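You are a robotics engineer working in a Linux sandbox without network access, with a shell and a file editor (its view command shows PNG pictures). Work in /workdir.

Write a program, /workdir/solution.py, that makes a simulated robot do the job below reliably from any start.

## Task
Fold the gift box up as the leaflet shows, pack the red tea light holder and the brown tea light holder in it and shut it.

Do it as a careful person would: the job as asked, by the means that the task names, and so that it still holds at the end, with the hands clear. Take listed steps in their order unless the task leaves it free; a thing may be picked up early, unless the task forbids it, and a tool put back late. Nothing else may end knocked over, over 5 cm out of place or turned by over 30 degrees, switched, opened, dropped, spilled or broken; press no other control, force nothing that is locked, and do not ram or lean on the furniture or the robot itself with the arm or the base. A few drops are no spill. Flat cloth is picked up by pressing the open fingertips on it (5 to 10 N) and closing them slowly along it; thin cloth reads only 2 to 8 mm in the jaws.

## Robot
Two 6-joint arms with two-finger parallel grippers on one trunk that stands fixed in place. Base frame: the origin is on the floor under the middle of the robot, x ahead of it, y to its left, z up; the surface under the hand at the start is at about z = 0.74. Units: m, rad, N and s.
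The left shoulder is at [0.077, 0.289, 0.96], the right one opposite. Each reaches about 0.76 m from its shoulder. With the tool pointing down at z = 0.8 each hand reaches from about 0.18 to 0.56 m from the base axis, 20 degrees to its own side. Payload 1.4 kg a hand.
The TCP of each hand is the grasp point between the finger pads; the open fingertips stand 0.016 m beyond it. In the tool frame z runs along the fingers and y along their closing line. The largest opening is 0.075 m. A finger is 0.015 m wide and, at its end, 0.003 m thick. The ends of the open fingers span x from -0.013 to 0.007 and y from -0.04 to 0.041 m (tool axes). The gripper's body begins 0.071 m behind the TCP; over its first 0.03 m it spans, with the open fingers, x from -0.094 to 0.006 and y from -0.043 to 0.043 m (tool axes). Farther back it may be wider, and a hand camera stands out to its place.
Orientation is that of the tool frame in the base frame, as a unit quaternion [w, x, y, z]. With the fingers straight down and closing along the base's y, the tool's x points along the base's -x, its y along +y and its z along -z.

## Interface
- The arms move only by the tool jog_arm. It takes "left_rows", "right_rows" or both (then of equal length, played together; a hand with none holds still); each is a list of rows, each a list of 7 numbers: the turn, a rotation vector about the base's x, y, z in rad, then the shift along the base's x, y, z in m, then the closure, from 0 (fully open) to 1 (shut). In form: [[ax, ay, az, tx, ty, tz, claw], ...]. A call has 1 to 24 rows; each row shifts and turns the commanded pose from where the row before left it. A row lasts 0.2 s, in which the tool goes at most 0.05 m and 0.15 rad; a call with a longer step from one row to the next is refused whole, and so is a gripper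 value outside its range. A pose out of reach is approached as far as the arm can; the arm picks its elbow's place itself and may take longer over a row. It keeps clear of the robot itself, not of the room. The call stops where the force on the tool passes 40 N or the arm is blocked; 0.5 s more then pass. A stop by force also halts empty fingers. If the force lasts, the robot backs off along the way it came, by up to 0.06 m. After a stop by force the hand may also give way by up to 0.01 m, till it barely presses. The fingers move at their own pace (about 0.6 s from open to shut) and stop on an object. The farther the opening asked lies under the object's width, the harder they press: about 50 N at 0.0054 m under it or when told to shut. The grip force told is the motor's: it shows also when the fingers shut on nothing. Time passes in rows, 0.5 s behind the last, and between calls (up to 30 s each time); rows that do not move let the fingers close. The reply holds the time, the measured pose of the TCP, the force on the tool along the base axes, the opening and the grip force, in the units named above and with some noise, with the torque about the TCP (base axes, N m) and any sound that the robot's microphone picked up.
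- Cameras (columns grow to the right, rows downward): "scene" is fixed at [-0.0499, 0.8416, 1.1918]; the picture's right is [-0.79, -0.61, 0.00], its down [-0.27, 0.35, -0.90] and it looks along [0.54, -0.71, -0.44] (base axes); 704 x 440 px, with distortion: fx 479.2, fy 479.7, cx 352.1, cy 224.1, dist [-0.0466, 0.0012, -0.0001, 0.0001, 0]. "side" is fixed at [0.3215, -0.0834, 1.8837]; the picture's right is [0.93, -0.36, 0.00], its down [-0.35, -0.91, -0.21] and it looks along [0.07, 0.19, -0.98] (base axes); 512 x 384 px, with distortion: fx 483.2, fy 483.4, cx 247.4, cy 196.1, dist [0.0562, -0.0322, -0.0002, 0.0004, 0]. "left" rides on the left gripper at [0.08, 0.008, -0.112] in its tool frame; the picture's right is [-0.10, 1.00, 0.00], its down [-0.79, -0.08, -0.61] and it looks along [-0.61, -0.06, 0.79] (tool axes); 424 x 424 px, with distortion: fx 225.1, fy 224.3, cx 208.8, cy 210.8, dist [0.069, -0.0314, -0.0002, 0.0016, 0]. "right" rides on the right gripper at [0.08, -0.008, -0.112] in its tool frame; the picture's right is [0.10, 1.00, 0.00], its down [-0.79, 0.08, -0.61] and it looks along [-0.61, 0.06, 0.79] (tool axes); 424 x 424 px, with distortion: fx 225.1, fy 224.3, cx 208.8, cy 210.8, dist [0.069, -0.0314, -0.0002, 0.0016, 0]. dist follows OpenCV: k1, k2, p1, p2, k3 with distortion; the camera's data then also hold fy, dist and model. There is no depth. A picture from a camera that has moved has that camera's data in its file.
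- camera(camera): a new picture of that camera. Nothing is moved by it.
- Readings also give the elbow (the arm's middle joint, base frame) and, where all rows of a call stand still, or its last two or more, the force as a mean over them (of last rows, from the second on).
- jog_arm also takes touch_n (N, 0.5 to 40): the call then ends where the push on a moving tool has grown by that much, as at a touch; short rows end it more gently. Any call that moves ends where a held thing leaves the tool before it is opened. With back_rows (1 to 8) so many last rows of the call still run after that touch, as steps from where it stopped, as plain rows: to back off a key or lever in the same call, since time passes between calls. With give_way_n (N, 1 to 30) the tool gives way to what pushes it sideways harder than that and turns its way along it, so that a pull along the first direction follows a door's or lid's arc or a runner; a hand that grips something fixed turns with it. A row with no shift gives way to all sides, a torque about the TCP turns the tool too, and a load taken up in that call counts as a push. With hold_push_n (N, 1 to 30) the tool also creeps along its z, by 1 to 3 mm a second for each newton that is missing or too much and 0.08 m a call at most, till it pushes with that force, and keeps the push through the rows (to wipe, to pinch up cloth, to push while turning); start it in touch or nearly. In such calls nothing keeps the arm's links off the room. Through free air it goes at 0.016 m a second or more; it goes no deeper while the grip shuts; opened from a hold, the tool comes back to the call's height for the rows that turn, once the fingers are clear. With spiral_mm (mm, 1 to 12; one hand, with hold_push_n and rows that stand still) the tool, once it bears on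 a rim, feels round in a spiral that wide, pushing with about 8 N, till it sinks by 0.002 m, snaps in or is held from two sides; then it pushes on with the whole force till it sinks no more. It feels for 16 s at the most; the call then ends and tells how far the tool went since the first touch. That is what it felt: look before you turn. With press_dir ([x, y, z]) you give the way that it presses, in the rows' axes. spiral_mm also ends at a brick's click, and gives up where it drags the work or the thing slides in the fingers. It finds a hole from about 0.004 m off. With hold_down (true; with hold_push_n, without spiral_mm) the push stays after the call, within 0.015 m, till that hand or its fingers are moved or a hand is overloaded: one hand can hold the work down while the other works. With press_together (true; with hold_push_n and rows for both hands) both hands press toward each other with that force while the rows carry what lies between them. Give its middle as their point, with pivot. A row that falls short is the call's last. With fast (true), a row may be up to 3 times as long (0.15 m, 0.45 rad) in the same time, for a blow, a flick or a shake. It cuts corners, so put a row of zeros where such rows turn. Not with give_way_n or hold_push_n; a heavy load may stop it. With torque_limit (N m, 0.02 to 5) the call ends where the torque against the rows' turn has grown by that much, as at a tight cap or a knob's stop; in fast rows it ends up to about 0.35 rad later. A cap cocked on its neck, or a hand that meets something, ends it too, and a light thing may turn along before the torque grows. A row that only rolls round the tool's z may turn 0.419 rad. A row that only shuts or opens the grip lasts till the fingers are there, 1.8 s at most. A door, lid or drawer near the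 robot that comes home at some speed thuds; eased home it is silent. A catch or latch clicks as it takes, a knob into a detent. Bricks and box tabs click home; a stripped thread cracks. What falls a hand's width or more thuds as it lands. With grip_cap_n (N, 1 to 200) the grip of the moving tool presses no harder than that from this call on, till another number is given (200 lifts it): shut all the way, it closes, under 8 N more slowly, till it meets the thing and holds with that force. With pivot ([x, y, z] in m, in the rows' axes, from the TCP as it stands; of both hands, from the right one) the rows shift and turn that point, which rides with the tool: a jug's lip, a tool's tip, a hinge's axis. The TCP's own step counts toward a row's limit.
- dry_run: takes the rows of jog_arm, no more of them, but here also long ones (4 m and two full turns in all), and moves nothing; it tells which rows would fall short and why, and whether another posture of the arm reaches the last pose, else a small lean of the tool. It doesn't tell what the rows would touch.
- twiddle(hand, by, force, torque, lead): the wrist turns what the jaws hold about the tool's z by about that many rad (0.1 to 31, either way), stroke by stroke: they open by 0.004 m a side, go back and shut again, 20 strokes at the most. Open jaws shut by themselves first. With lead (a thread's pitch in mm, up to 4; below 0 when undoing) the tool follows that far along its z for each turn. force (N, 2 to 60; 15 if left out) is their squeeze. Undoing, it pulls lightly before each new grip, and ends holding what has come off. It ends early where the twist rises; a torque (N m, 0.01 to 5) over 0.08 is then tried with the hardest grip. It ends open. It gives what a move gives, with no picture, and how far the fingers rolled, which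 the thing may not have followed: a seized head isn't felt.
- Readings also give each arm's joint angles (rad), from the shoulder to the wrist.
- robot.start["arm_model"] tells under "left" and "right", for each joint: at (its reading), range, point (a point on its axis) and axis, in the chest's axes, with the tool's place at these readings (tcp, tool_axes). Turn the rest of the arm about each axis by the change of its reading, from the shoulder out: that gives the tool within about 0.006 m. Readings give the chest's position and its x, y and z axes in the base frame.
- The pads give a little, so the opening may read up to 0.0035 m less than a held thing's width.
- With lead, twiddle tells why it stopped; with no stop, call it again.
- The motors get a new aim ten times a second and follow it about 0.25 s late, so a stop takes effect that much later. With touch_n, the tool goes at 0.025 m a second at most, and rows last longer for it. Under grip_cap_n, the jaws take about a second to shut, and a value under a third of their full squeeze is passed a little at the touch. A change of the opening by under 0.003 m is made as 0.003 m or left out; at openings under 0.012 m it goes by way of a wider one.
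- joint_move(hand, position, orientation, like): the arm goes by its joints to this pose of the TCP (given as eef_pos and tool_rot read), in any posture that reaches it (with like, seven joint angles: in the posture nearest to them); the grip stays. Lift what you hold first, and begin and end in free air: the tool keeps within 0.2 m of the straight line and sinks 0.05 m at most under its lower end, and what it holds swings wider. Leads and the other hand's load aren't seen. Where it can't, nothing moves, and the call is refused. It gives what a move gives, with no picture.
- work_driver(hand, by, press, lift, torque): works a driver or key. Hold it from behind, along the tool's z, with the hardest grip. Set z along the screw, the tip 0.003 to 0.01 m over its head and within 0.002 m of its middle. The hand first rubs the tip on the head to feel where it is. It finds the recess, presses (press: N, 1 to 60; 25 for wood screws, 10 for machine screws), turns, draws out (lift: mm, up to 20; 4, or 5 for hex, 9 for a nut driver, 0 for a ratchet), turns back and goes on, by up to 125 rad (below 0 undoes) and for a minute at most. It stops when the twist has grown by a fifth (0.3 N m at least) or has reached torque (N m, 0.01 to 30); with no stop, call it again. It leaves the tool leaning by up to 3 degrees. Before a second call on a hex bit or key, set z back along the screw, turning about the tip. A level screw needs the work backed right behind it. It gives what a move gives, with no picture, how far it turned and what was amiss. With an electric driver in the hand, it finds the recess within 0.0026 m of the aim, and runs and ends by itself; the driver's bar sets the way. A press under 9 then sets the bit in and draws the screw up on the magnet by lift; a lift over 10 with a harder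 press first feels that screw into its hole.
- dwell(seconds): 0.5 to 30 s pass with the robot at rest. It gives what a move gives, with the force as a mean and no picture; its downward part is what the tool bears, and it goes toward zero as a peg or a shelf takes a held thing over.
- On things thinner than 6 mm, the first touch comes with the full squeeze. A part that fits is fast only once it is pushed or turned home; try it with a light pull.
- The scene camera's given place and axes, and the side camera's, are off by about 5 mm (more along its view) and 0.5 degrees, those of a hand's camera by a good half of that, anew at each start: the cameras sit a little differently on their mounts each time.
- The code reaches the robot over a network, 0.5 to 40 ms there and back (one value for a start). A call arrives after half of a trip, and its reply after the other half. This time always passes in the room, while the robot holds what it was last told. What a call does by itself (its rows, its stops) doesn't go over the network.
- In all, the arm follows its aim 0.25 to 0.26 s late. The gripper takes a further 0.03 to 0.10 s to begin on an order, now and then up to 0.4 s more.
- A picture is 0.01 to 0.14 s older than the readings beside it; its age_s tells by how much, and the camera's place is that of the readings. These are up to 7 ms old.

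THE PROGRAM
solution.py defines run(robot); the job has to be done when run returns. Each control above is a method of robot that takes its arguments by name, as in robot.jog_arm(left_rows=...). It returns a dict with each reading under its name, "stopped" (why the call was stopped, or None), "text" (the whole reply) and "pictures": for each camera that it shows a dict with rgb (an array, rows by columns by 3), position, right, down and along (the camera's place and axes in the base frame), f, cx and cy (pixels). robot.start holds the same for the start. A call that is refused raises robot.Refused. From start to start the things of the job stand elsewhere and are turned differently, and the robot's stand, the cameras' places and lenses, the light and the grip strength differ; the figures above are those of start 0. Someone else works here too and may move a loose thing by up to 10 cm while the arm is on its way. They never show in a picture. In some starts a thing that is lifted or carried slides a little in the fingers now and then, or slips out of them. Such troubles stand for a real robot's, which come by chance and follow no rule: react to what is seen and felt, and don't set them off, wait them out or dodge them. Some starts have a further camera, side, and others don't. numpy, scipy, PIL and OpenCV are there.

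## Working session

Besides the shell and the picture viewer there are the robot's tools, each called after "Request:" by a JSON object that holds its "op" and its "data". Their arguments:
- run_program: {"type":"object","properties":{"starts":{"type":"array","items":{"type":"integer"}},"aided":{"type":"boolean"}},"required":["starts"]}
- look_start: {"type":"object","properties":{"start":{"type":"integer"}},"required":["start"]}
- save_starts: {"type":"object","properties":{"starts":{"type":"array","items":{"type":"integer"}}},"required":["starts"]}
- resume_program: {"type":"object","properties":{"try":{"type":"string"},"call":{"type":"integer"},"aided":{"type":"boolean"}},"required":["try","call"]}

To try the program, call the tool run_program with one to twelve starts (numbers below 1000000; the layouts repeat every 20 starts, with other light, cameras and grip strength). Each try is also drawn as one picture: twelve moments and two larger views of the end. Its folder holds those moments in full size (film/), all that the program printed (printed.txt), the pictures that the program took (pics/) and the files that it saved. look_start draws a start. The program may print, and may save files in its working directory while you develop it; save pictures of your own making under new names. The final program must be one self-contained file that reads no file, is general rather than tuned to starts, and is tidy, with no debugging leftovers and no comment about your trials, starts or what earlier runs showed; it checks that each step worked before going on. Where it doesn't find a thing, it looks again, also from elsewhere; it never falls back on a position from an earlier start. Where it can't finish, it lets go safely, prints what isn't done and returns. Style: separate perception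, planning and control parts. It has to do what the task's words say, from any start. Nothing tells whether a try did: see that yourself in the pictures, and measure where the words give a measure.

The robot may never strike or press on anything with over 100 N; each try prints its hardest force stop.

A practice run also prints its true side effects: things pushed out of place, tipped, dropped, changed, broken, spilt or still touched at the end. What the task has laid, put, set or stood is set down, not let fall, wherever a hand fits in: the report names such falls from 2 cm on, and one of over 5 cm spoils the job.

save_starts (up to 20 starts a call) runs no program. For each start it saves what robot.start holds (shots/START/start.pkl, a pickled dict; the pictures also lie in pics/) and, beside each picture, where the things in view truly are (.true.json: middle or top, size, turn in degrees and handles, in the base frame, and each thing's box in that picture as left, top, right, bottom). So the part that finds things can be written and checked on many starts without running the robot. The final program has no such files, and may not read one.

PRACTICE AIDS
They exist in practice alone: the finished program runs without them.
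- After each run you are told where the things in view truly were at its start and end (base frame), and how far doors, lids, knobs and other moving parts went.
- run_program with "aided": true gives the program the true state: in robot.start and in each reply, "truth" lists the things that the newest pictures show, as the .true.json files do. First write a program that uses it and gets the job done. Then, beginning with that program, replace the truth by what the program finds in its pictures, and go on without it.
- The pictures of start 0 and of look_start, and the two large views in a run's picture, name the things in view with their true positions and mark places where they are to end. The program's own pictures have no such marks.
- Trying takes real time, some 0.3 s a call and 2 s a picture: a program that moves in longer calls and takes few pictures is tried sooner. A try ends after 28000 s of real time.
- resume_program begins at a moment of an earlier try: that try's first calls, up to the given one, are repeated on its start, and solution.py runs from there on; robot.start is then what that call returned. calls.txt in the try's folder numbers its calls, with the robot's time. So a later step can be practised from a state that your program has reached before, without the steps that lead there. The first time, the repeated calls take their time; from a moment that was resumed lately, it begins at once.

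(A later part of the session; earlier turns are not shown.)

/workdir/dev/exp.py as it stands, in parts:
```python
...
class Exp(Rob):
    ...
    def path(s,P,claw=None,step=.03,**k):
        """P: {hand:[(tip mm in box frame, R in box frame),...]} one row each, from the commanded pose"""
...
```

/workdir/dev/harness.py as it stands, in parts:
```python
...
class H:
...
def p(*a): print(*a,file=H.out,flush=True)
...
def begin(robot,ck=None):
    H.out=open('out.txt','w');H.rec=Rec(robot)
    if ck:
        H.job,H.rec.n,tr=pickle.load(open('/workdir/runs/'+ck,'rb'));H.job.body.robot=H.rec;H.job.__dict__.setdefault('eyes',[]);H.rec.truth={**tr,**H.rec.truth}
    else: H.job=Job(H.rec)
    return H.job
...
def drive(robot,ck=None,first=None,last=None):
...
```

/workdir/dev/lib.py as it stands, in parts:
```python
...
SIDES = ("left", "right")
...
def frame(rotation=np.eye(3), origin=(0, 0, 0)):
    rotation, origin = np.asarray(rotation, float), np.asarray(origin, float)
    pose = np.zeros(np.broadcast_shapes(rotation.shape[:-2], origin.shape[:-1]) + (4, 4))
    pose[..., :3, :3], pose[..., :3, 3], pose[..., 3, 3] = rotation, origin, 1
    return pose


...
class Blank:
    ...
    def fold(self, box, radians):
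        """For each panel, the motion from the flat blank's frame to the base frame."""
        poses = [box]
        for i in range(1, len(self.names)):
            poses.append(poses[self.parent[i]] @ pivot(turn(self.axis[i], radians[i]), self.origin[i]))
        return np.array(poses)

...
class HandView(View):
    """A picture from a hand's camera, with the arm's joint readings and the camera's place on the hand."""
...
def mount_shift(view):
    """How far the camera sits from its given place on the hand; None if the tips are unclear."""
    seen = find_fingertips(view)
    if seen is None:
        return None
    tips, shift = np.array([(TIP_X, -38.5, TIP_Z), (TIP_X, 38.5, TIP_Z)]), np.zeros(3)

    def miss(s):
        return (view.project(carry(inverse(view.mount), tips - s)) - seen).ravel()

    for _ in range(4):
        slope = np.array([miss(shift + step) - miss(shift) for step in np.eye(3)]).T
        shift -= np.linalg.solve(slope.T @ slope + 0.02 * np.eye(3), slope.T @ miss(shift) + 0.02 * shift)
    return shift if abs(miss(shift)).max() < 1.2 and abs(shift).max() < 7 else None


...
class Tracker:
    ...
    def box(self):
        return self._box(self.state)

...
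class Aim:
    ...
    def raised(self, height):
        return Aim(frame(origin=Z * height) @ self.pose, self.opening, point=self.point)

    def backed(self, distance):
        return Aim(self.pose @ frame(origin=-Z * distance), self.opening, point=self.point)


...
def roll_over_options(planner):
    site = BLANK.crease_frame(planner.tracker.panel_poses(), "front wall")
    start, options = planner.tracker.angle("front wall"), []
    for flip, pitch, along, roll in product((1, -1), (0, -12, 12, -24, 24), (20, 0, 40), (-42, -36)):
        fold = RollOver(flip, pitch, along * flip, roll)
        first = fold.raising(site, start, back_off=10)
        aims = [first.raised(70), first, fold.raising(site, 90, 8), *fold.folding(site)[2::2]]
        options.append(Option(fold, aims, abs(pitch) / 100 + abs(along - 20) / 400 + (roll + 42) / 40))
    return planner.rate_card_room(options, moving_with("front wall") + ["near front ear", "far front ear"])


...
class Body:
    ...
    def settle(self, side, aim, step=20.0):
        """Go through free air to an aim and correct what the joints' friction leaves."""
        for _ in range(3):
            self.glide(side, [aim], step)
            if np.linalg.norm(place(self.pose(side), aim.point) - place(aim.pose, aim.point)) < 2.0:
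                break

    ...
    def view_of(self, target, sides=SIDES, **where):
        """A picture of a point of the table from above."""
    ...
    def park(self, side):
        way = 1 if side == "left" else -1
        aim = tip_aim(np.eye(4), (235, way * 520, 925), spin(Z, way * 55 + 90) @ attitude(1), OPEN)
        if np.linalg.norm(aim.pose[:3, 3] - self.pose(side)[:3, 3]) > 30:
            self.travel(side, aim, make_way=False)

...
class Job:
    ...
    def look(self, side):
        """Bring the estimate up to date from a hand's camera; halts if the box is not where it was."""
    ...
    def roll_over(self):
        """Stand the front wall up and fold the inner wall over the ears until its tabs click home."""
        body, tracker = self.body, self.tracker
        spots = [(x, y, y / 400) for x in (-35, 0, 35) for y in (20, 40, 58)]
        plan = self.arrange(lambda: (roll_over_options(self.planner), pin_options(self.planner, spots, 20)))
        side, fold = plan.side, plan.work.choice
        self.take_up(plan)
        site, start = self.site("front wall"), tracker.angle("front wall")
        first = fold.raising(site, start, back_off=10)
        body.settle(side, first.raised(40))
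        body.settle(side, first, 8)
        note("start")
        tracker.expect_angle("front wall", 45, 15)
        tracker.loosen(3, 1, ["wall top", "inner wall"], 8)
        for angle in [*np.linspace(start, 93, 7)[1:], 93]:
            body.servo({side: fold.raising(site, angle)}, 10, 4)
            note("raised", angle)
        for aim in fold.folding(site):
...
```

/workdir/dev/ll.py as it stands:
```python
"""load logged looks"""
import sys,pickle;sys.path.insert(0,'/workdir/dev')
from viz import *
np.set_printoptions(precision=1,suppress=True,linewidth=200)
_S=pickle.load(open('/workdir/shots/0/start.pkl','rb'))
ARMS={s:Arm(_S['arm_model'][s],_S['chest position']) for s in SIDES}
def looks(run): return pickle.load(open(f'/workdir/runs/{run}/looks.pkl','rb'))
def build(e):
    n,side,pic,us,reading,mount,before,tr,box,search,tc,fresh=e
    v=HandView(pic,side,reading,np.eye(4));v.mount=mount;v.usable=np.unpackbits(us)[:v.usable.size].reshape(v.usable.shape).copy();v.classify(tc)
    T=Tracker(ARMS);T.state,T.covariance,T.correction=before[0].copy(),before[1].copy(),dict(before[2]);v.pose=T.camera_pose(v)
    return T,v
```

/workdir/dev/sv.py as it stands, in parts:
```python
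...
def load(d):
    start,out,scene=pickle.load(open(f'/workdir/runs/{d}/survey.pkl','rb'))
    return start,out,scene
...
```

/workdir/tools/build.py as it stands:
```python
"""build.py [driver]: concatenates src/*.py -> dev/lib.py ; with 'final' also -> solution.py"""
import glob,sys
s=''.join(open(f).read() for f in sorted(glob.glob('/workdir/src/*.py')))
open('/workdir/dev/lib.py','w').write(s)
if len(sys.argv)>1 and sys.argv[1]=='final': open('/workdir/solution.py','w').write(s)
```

View /workdir/view/a.png

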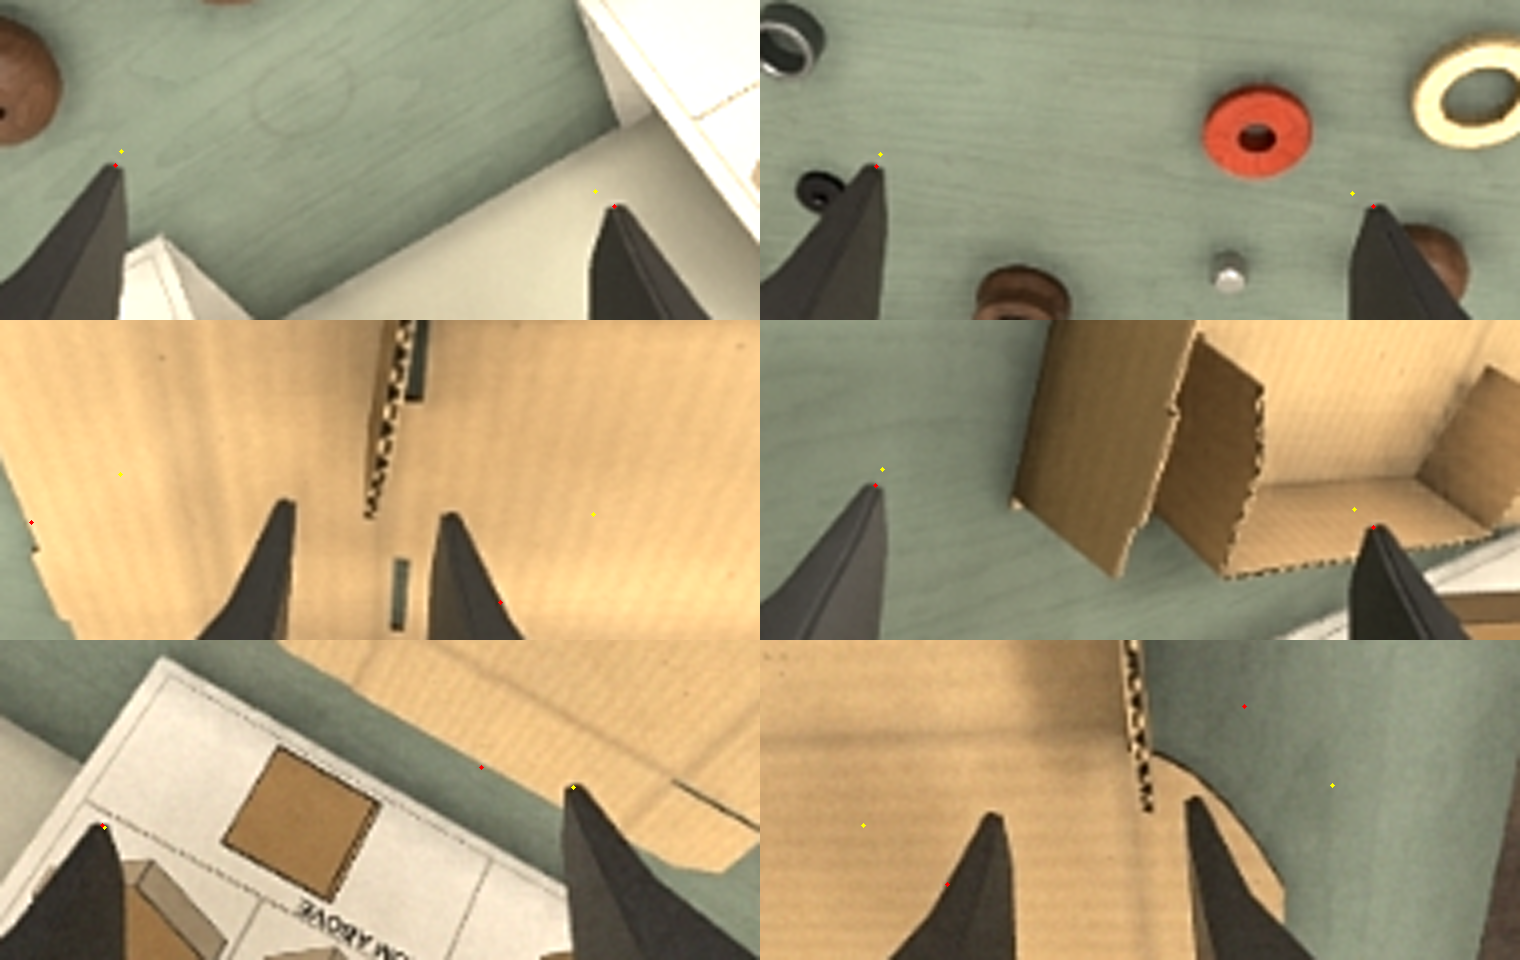

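```bash
cd /workdir && cat > tools/sub.py <<'E'
import glob
def sub(f,a,b,n=1):
    f=glob.glob(f'/workdir/src/{f}*')[0] if f[0].isdigit() else '/workdir/'+f
    s=open(f).read();assert s.count(a)>=1,(f,a);s=s.replace(a,b) if n==0 else s.replace(a,b,n);open(f,'w').write(s)
def between(f,a,b,new):
    f=glob.glob(f'/workdir/src/{f}*')[0] if f[0].isdigit() else '/workdir/'+f
    s=open(f).read();i=s.index(a);j=s.index(b,i) if b else len(s);open(f,'w').write(s[:i]+new+s[j:])
E
PYTHONPATH=tools python3 - <<'E'
from sub import *
sub('30',"0.02 * np.eye(3), slope.T @ miss(shift) + 0.02 * shift)","0.005 * np.eye(3), slope.T @ miss(shift) + 0.005 * shift)")
sub('30',"abs(miss(shift)).max() < 1.2 and abs(shift).max() < 7","abs(miss(shift)).max() < 1.5 and np.linalg.norm(shift) < 22")
sub('70',"body.settle(side, first.raised(40))","body.settle(side, first.backed(30))")
sub('50',"aims = [first.raised(70), first, fold.raising","aims = [first.raised(70), first.backed(30), first, fold.raising")
E
python3 tools/build.py; python3 - <<'E'
import sys;sys.path.insert(0,'/workdir/dev')
from ll import *
for n in range(20):
    S=pickle.load(open(f'/workdir/shots/{n}/start.pkl','rb'));o=[]
    for s in SIDES:
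        w,x,y,z=S[s+'_tool_rot'];v=HandView(S['pictures'][s],s,None,frame(Rotation.from_quat([x,y,z,w]).as_matrix(),1000*np.array(S[s+'_eef_pos'])));o.append(mount_shift(v))
    print(n,*o,end=' | ')
E
cat > solution.py <<'E'
import sys;sys.path.insert(0,'/workdir/dev')
from harness import *
@guarded
def run(robot):
    H.cheat=True
    j=begin(robot,'054_start31/ck433.pkl')
    j.tracker.covariance[24:30,24:30]+=np.eye(6)*.01**2
    j.body.park('left')
    for y in (-60,0,60):
        j.body.view_of(j.tracker.box[:3,3]+(0,y,0),['right']);j.look('right')
    p(j.body.mount_shifts['right'])
    drive(robot,j,'R','P')
E
```

```text
0 [ 1.6 -0.6  1.5] [-1.8  1.9  3.8] | 1 None None | 2 None [ 1.  -1.1 -0.8] | 3 [-3.5 -1.  -0.2] [-0.3  0.7 -3.5] | 4 None None | 5 [ 2.6  4.2 -4. ] None | 6 [ 0.2 -1.8 -3.7] [-1.2 -0.8 -0.4] | 7 None None | 8 [1.2 0.2 2.7] [ 1.1 -0.  -2.7] | 9 None [ 0.2  2.7 -1.5] | 10 None [-2.6  2.3  3.2] | 11 [-0.8 -1.8  3.2] [0.9 2.  0.7] | 12 [ 1.4  1.5 -2.6] None | 13 [0.3 1.  3.7] [-2.   1.7  2.5] | 14 [-1.1  0.1  0.4] [ 3.7 -1.6 -3.9] | 15 [-2.8  0.7  2.7] None | 16 None [-1.1  1.6  0.2] | 17 [ 0.2  0.2 -2.8] [-2.9 -0.6  1.3] | 18 [-3.6 -1.1  1.5] [ 1.3 -2.2 -3.3] | 19 [-0.9  3.8 -1.2] None | 
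```

Request:
{"op": "resume_program", "data": {"try": "054_start31", "call": 433, "aided": true}}

```text
start 31: the program ran to its end; ended at 840 s after 7 calls; force stops 0; side effects: none; picture: runs/058_start31/film.png
truly, at the start (base frame, m): gift box middle [0.389, 0.175, 0.741], turned 4.0 degrees; tea light holder middle [0.292, -0.126, 0.749], turned 93.0 degrees; gift box inside top [0.389, 0.177, 0.743], turned 4.0 degrees; tea light holder middle [0.441, -0.125, 0.749], turned 115.0 degrees; gift box left side middle [0.279, 0.168, 0.741], turned to 0.0 degrees (shut 90.0, open 0.0); gift box back wall middle [0.382, 0.281, 0.741], turned to -0.0 degrees (shut 90.0, open 0.0); gift box front wall middle [0.397, 0.07, 0.741], turned to -0.0 degrees (shut 90.0, open 0.0); maple band middle [0.325, -0.243, 0.746], turned -90.0 degrees; gift box left back ear middle [0.272, 0.273, 0.741], turned to 0.0 degrees (shut 90.0, open 0.0); gift box left front ear middle [0.286, 0.06, 0.741], turned to -0.0 degrees (shut 90.0, open 0.0); gift box wall top middle [0.399, 0.042, 0.741], turned to -0.0 degrees (shut 90.0, open 0.0); gift box right side middle [0.5, 0.183, 0.741], turned to 0.0 degrees (shut 90.0, open 0.0); gift box inner wall middle [0.4, 0.016, 0.741], turned to 0.0 degrees (shut 90.0, open 0.0); mill head middle [0.435, -0.243, 0.759], turned -90.0 degrees; gift box right back ear middle [0.492, 0.288, 0.741], turned to 0.0 degrees (shut 90.0, open 0.0); gift box right front ear middle [0.507, 0.076, 0.741], turned to -0.0 degrees (shut 90.0, open 0.0)
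truly, at the end (base frame, m): gift box middle [0.396, 0.215, 0.741], turned -11.0 degrees; tea light holder middle [0.292, -0.126, 0.749], turned 93.0 degrees; gift box inside top [0.397, 0.217, 0.743], turned -11.0 degrees; tea light holder middle [0.441, -0.125, 0.749], turned 115.0 degrees; turned tree middle [0.295, 0.627, 0.765], turned -90.0 degrees; pyramid post middle [0.39, 0.592, 0.8], turned -90.0 degrees; gift box left lid wing middle [0.339, 0.441, 0.742], turned to 0.1 degrees (shut 90.0, open 0.0); pyramid post middle [0.39, 0.652, 0.8], turned -90.0 degrees; turned tree middle [0.295, 0.687, 0.765], turned -90.0 degrees; gift box inner wall middle [0.376, 0.112, 0.795], turned to 5.3 degrees (shut 90.0, open 0.0); gift box left front ear middle [0.321, 0.148, 0.769], turned to 84.0 degrees (shut 90.0, open 0.0); pyramid post middle [0.39, 0.712, 0.8], turned -90.0 degrees; gift box left side middle [0.309, 0.233, 0.765], turned to 82.7 degrees (shut 90.0, open 0.0); gift box lid flap middle [0.456, 0.512, 0.742], turned to 0.0 degrees (shut 90.0, open 0.0); gift box left back ear middle [0.351, 0.308, 0.769], turned to 82.9 degrees (shut 90.0, open 0.0); gift box lid middle [0.437, 0.418, 0.741], turned to 0.0 degrees (shut 90.0, open 0.0)
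truly, parts that move: gift box left side turns from 90 (shut) to 0 (open) degrees: 0 at the start, 0 to 82.7 on the way, 82.7 at the end; gift box back wall turns from 90 (shut) to 0 (open) degrees: -0 at the start, -0 to -0 on the way, -0 at the end; gift box front wall turns from 90 (shut) to 0 (open) degrees: -0 at the start, -0 to 34.5 on the way, 34.5 at the end; gift box left back ear turns from 90 (shut) to 0 (open) degrees: 0 at the start, 0 to 82.9 on the way, 82.9 at the end; gift box left front ear turns from 90 (shut) to 0 (open) degrees: -0 at the start, -0 to 84 on the way, 84 at the end; gift box wall top turns from 90 (shut) to 0 (open) degrees: -0 at the start, -0 to 82.2 on the way, 82.2 at the end; gift box right side turns from 90 (shut) to 0 (open) degrees: 0 at the start, 0 to 83.9 on the way, 83.9 at the end; gift box inner wall turns from 90 (shut) to 0 (open) degrees: 0 at the start, 0 to 5.3 on the way, 5.3 at the end
```

```bash
cd /workdir && W=130 tools/k | grep -v " grip " | sed -E 's/ F(89|90) T8[0-9] I9[0-9]//' | head -120
```

```text
437 look r q0.91/0.95 j[-3 -5 1] err [-8 0 0]
440 look r q0.95/0.93 j[-4 0 3] err [-8 1 0]
Traceback (most recent call last):
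 File "/workdir/dev/harness.py", line 67, in run
 try: f(robot)
 ~^^^^^^^
 File "solution.py", line 10, in run
 j.body.view_of(j.tracker.box[:3,3]+(0,y,0),['right']);j.look('right')
 ~~~~~~~~~~~~~~^^^^^^^^^^^^^^^^^^^^^^^^^^^^^^^^^^^^^^^
 File "/workdir/dev/lib.py", line 1698, in view_of
 raise Halted("no place to look from")
lib.Halted: no place to look from

wall 5 clock 840.2 n 440
```

```bash
cd /workdir; wc -l src/*.py; cat solution.py; cat dev/harness.py
```

```text
   211 src/10_geometry.py
   124 src/20_box.py
   438 src/30_tracker.py
   100 src/40_scene.py
   658 src/50_planning.py
   187 src/60_control.py
   515 src/70_job.py
  2233 total
import sys;sys.path.insert(0,'/workdir/dev')
from harness import *
@guarded
def run(robot):
    H.cheat=True
    j=begin(robot,'054_start31/ck433.pkl')
    j.tracker.covariance[24:30,24:30]+=np.eye(6)*.01**2
    j.body.park('left')
    for y in (-60,0,60):
        j.body.view_of(j.tracker.box[:3,3]+(0,y,0),['right']);j.look('right')
    p(j.body.mount_shifts['right'])
    drive(robot,j,'R','P')
"""dev wrapper: logs calls, truth, overlays; checkpoints for resume"""
import pickle,time,traceback,os,sys
from viz import *
import lib
np.set_printoptions(precision=1,suppress=True,linewidth=200)
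class Rec:
    def __init__(s,robot,n=0):
        s.robot=robot;s.start=robot.start;s.Refused=robot.Refused;s.n=n;s.truth={};s.box=None;s.extra=[];s.seen(robot.start)
    def seen(s,r):
        s.fresh=tangles(r.get('truth'));s.truth.update(s.fresh)
        for t in r.get('truth') or []:
            if t['name']=='gift box': s.box=(round(t['centre'][0]*1000),round(t['centre'][1]*1000),round(t['centre'][2]*1000)-741,t['yaw'],t['tilt'])
        std={'stopped','text','clock','truth','pictures','chest position','chest axes','taken','arm_model'}
        s.extra+=[(s.n,k,v) for k,v in r.items() if k not in std and not k.startswith(('left_','right_')) and 'joints allow' not in k]
    def __getattr__(s,name):
        f=getattr(s.robot,name)
        def g(**k):
            s.n+=1;r=f(**k);s.seen(r);return r
        return g
class H:
    job=None;rec=None;out=None;last='left';looks=[];verbose=False;cheat=False
def p(*a): print(*a,file=H.out,flush=True)
def fmt(a): return f'{a:.1f}' if isinstance(a,(float,np.floating)) else str(a.round(1)) if isinstance(a,np.ndarray) else str(a)
def status():
    b=H.job.body;s=H.last;T=b.tracker;pt=getattr(H,'pt',fingertip(0,0.))
    M=inverse(T.box)@b.pose(s);F=T.box[:3,:3].T@b.force(s,pt);ex=H.rec.extra;H.rec.extra=[]
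    return f"{s[0]} {fmt(place(M,pt))} F{F.round().astype(int)} f{np.linalg.norm(b.reply[s+'_wrist_force']):.0f} w{b.opening(s):.0f} | "+' '.join(f'{SH[k]}{v:.0f}'+'?'*(k not in H.rec.fresh) for k,v in H.rec.truth.items() if abs(v)>1.5 and (H.watch is None or SH[k] in H.watch))+(f' {ex}'[:150] if ex and 'stops so far' not in str(ex) and 'stopped' not in str(ex) else '')
H.watch=None
def note(*w): p(H.rec.n,*map(fmt,w),'|',status())
lib.note=note
_move=Body.move_together
def move(self,paths,*a,**k):
    H.last=list(paths)[-1];H.pt=paths[H.last][-1].point;H.pts={**getattr(H,'pts',{}),**{s:v[-1].point for s,v in paths.items()}}
    self.__dict__.setdefault('clicks',0)
    try:_move(self,paths,*a,**k)
    except Halted as e: note('HALT',e);raise
    if H.verbose: note('.')
Body.move_together=move
_obs=Tracker.observe
def observe(self,view,search=0.):
    side,reading=view.side,view.reading
    before=(self.state.copy(),self.covariance.copy(),dict(self.correction));h0=inverse(self.box)@self.hand_pose(side,reading);vague=[n for n in BLANK.names if self.doubt(n)>2]
    if H.cheat:
        for n,v in H.rec.fresh.items(): self.expect_angle(n,v,.5)
        if H.rec.box and np.hypot(*(self.state[:2]-H.rec.box[:2]))>28: search=max(search,50)
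    ok=_obs(self,view,search);h1=inverse(self.box)@self.hand_pose(side,reading);H.last=side
    cv2.imwrite(f'look{H.rec.n:03d}.jpg',overlay(view,self.panel_poses()))
    tr=H.rec.truth
    H.looks.append((H.rec.n,side,view.data,np.packbits(view.usable),reading,view.mount,before,dict(tr),H.rec.box,search,np.median(H.job.body.table_colours[side],0),set(H.rec.fresh)))
    e=np.r_[self.state[:2],np.degrees(self.state[2])]-np.array(H.rec.box or (0,)*5)[[0,1,3]]
    p(H.rec.n,'  look',side[0],f'q{self.quality:.2f}/{overlap(view,self.panel_poses()):.2f} j{(h1[:3,3]-h0[:3,3]).round().astype(int)}',' '.join(f'{SH[n]}{self.angle(n):.0f}~{self.doubt(n):.0f}({tr.get(n,np.nan):.0f}{"?"*(n not in H.rec.fresh)})' for n in BLANK.names[1:] if n in vague or (n in H.rec.fresh and abs(self.angle(n)-tr[n])>3)),'err',e.round().astype(int))
    return ok
Tracker.observe=observe
def mark(tag):
    b=H.job.body;r=b.robot;b.robot=None;rep=b.reply;b.reply={k:v for k,v in rep.items() if k!='pictures'}
    pickle.dump((H.job,H.rec.n,H.rec.truth),open(f'ck{H.rec.n}.pkl','wb'));b.robot=r;b.reply=rep
    p(H.rec.n,'=== MARK',tag,'t',round(rep['clock']),' '.join(f'{SH[k]}{v:.0f}' for k,v in H.rec.truth.items() if abs(v)>1.5),H.rec.box)
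def begin(robot,ck=None):
    H.out=open('out.txt','w');H.rec=Rec(robot)
    if ck:
        H.job,H.rec.n,tr=pickle.load(open('/workdir/runs/'+ck,'rb'));H.job.body.robot=H.rec;H.job.__dict__.setdefault('eyes',[]);H.rec.truth={**tr,**H.rec.truth}
    else: H.job=Job(H.rec)
    return H.job
def guarded(f):
    def run(robot):
        t=time.time()
        try: f(robot)
        except BaseException: p(traceback.format_exc()[-1500:])
        p('wall',round(time.time()-t),'clock',H.job.body.reply['clock'],'n',H.rec.n)
        pickle.dump(H.looks,open('looks.pkl','wb'))
    return run
def snap(cam='scene'): 
    r=H.rec.camera(camera=cam);cv2.imwrite(f'snap{H.rec.n:03d}.jpg',r['pictures'][cam]['rgb'][...,::-1])
def both(*w):
    b=H.job.body;T=b.tracker;x,y,_,yaw,tilt=H.rec.box;B=frame(spin(Z,yaw),(x,y,741.5));o=[]
    for s in SIDES:
        pt=H.pts.get(s,fingertip(0,0.));o.append(f"{s[0]}{place(inverse(B)@b.pose(s),pt).round().astype(int)} F{(B[:3,:3].T@b.force(s,pt)).round().astype(int)} w{b.opening(s):.0f}")
    p(H.rec.n,*map(fmt,w),*o,' '.join(f'{SH[k]}{v:.0f}'+'?'*(k not in H.rec.fresh) for k,v in H.rec.truth.items() if SH[k] in 'B D LW RW P'.split()),H.rec.box)
lib.both=both
TAGS='survey S1 S2 E1 E2 E3 E4 T F R W1 W2 P B H1 H2 D'.split()+['x']*9
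def drive(robot,ck=None,first=None,last=None):
    j=ck if isinstance(ck,Job) else begin(robot,ck);on=first is None
    try:
        for tag,step in zip(TAGS,j.steps()):
            on=on or tag==first
            if not on: continue
            step();mark(tag)
            if tag==last: break
    except Unfinished as e: p('UNFINISHED',e);mark('fail')
    snap()
    return j
```

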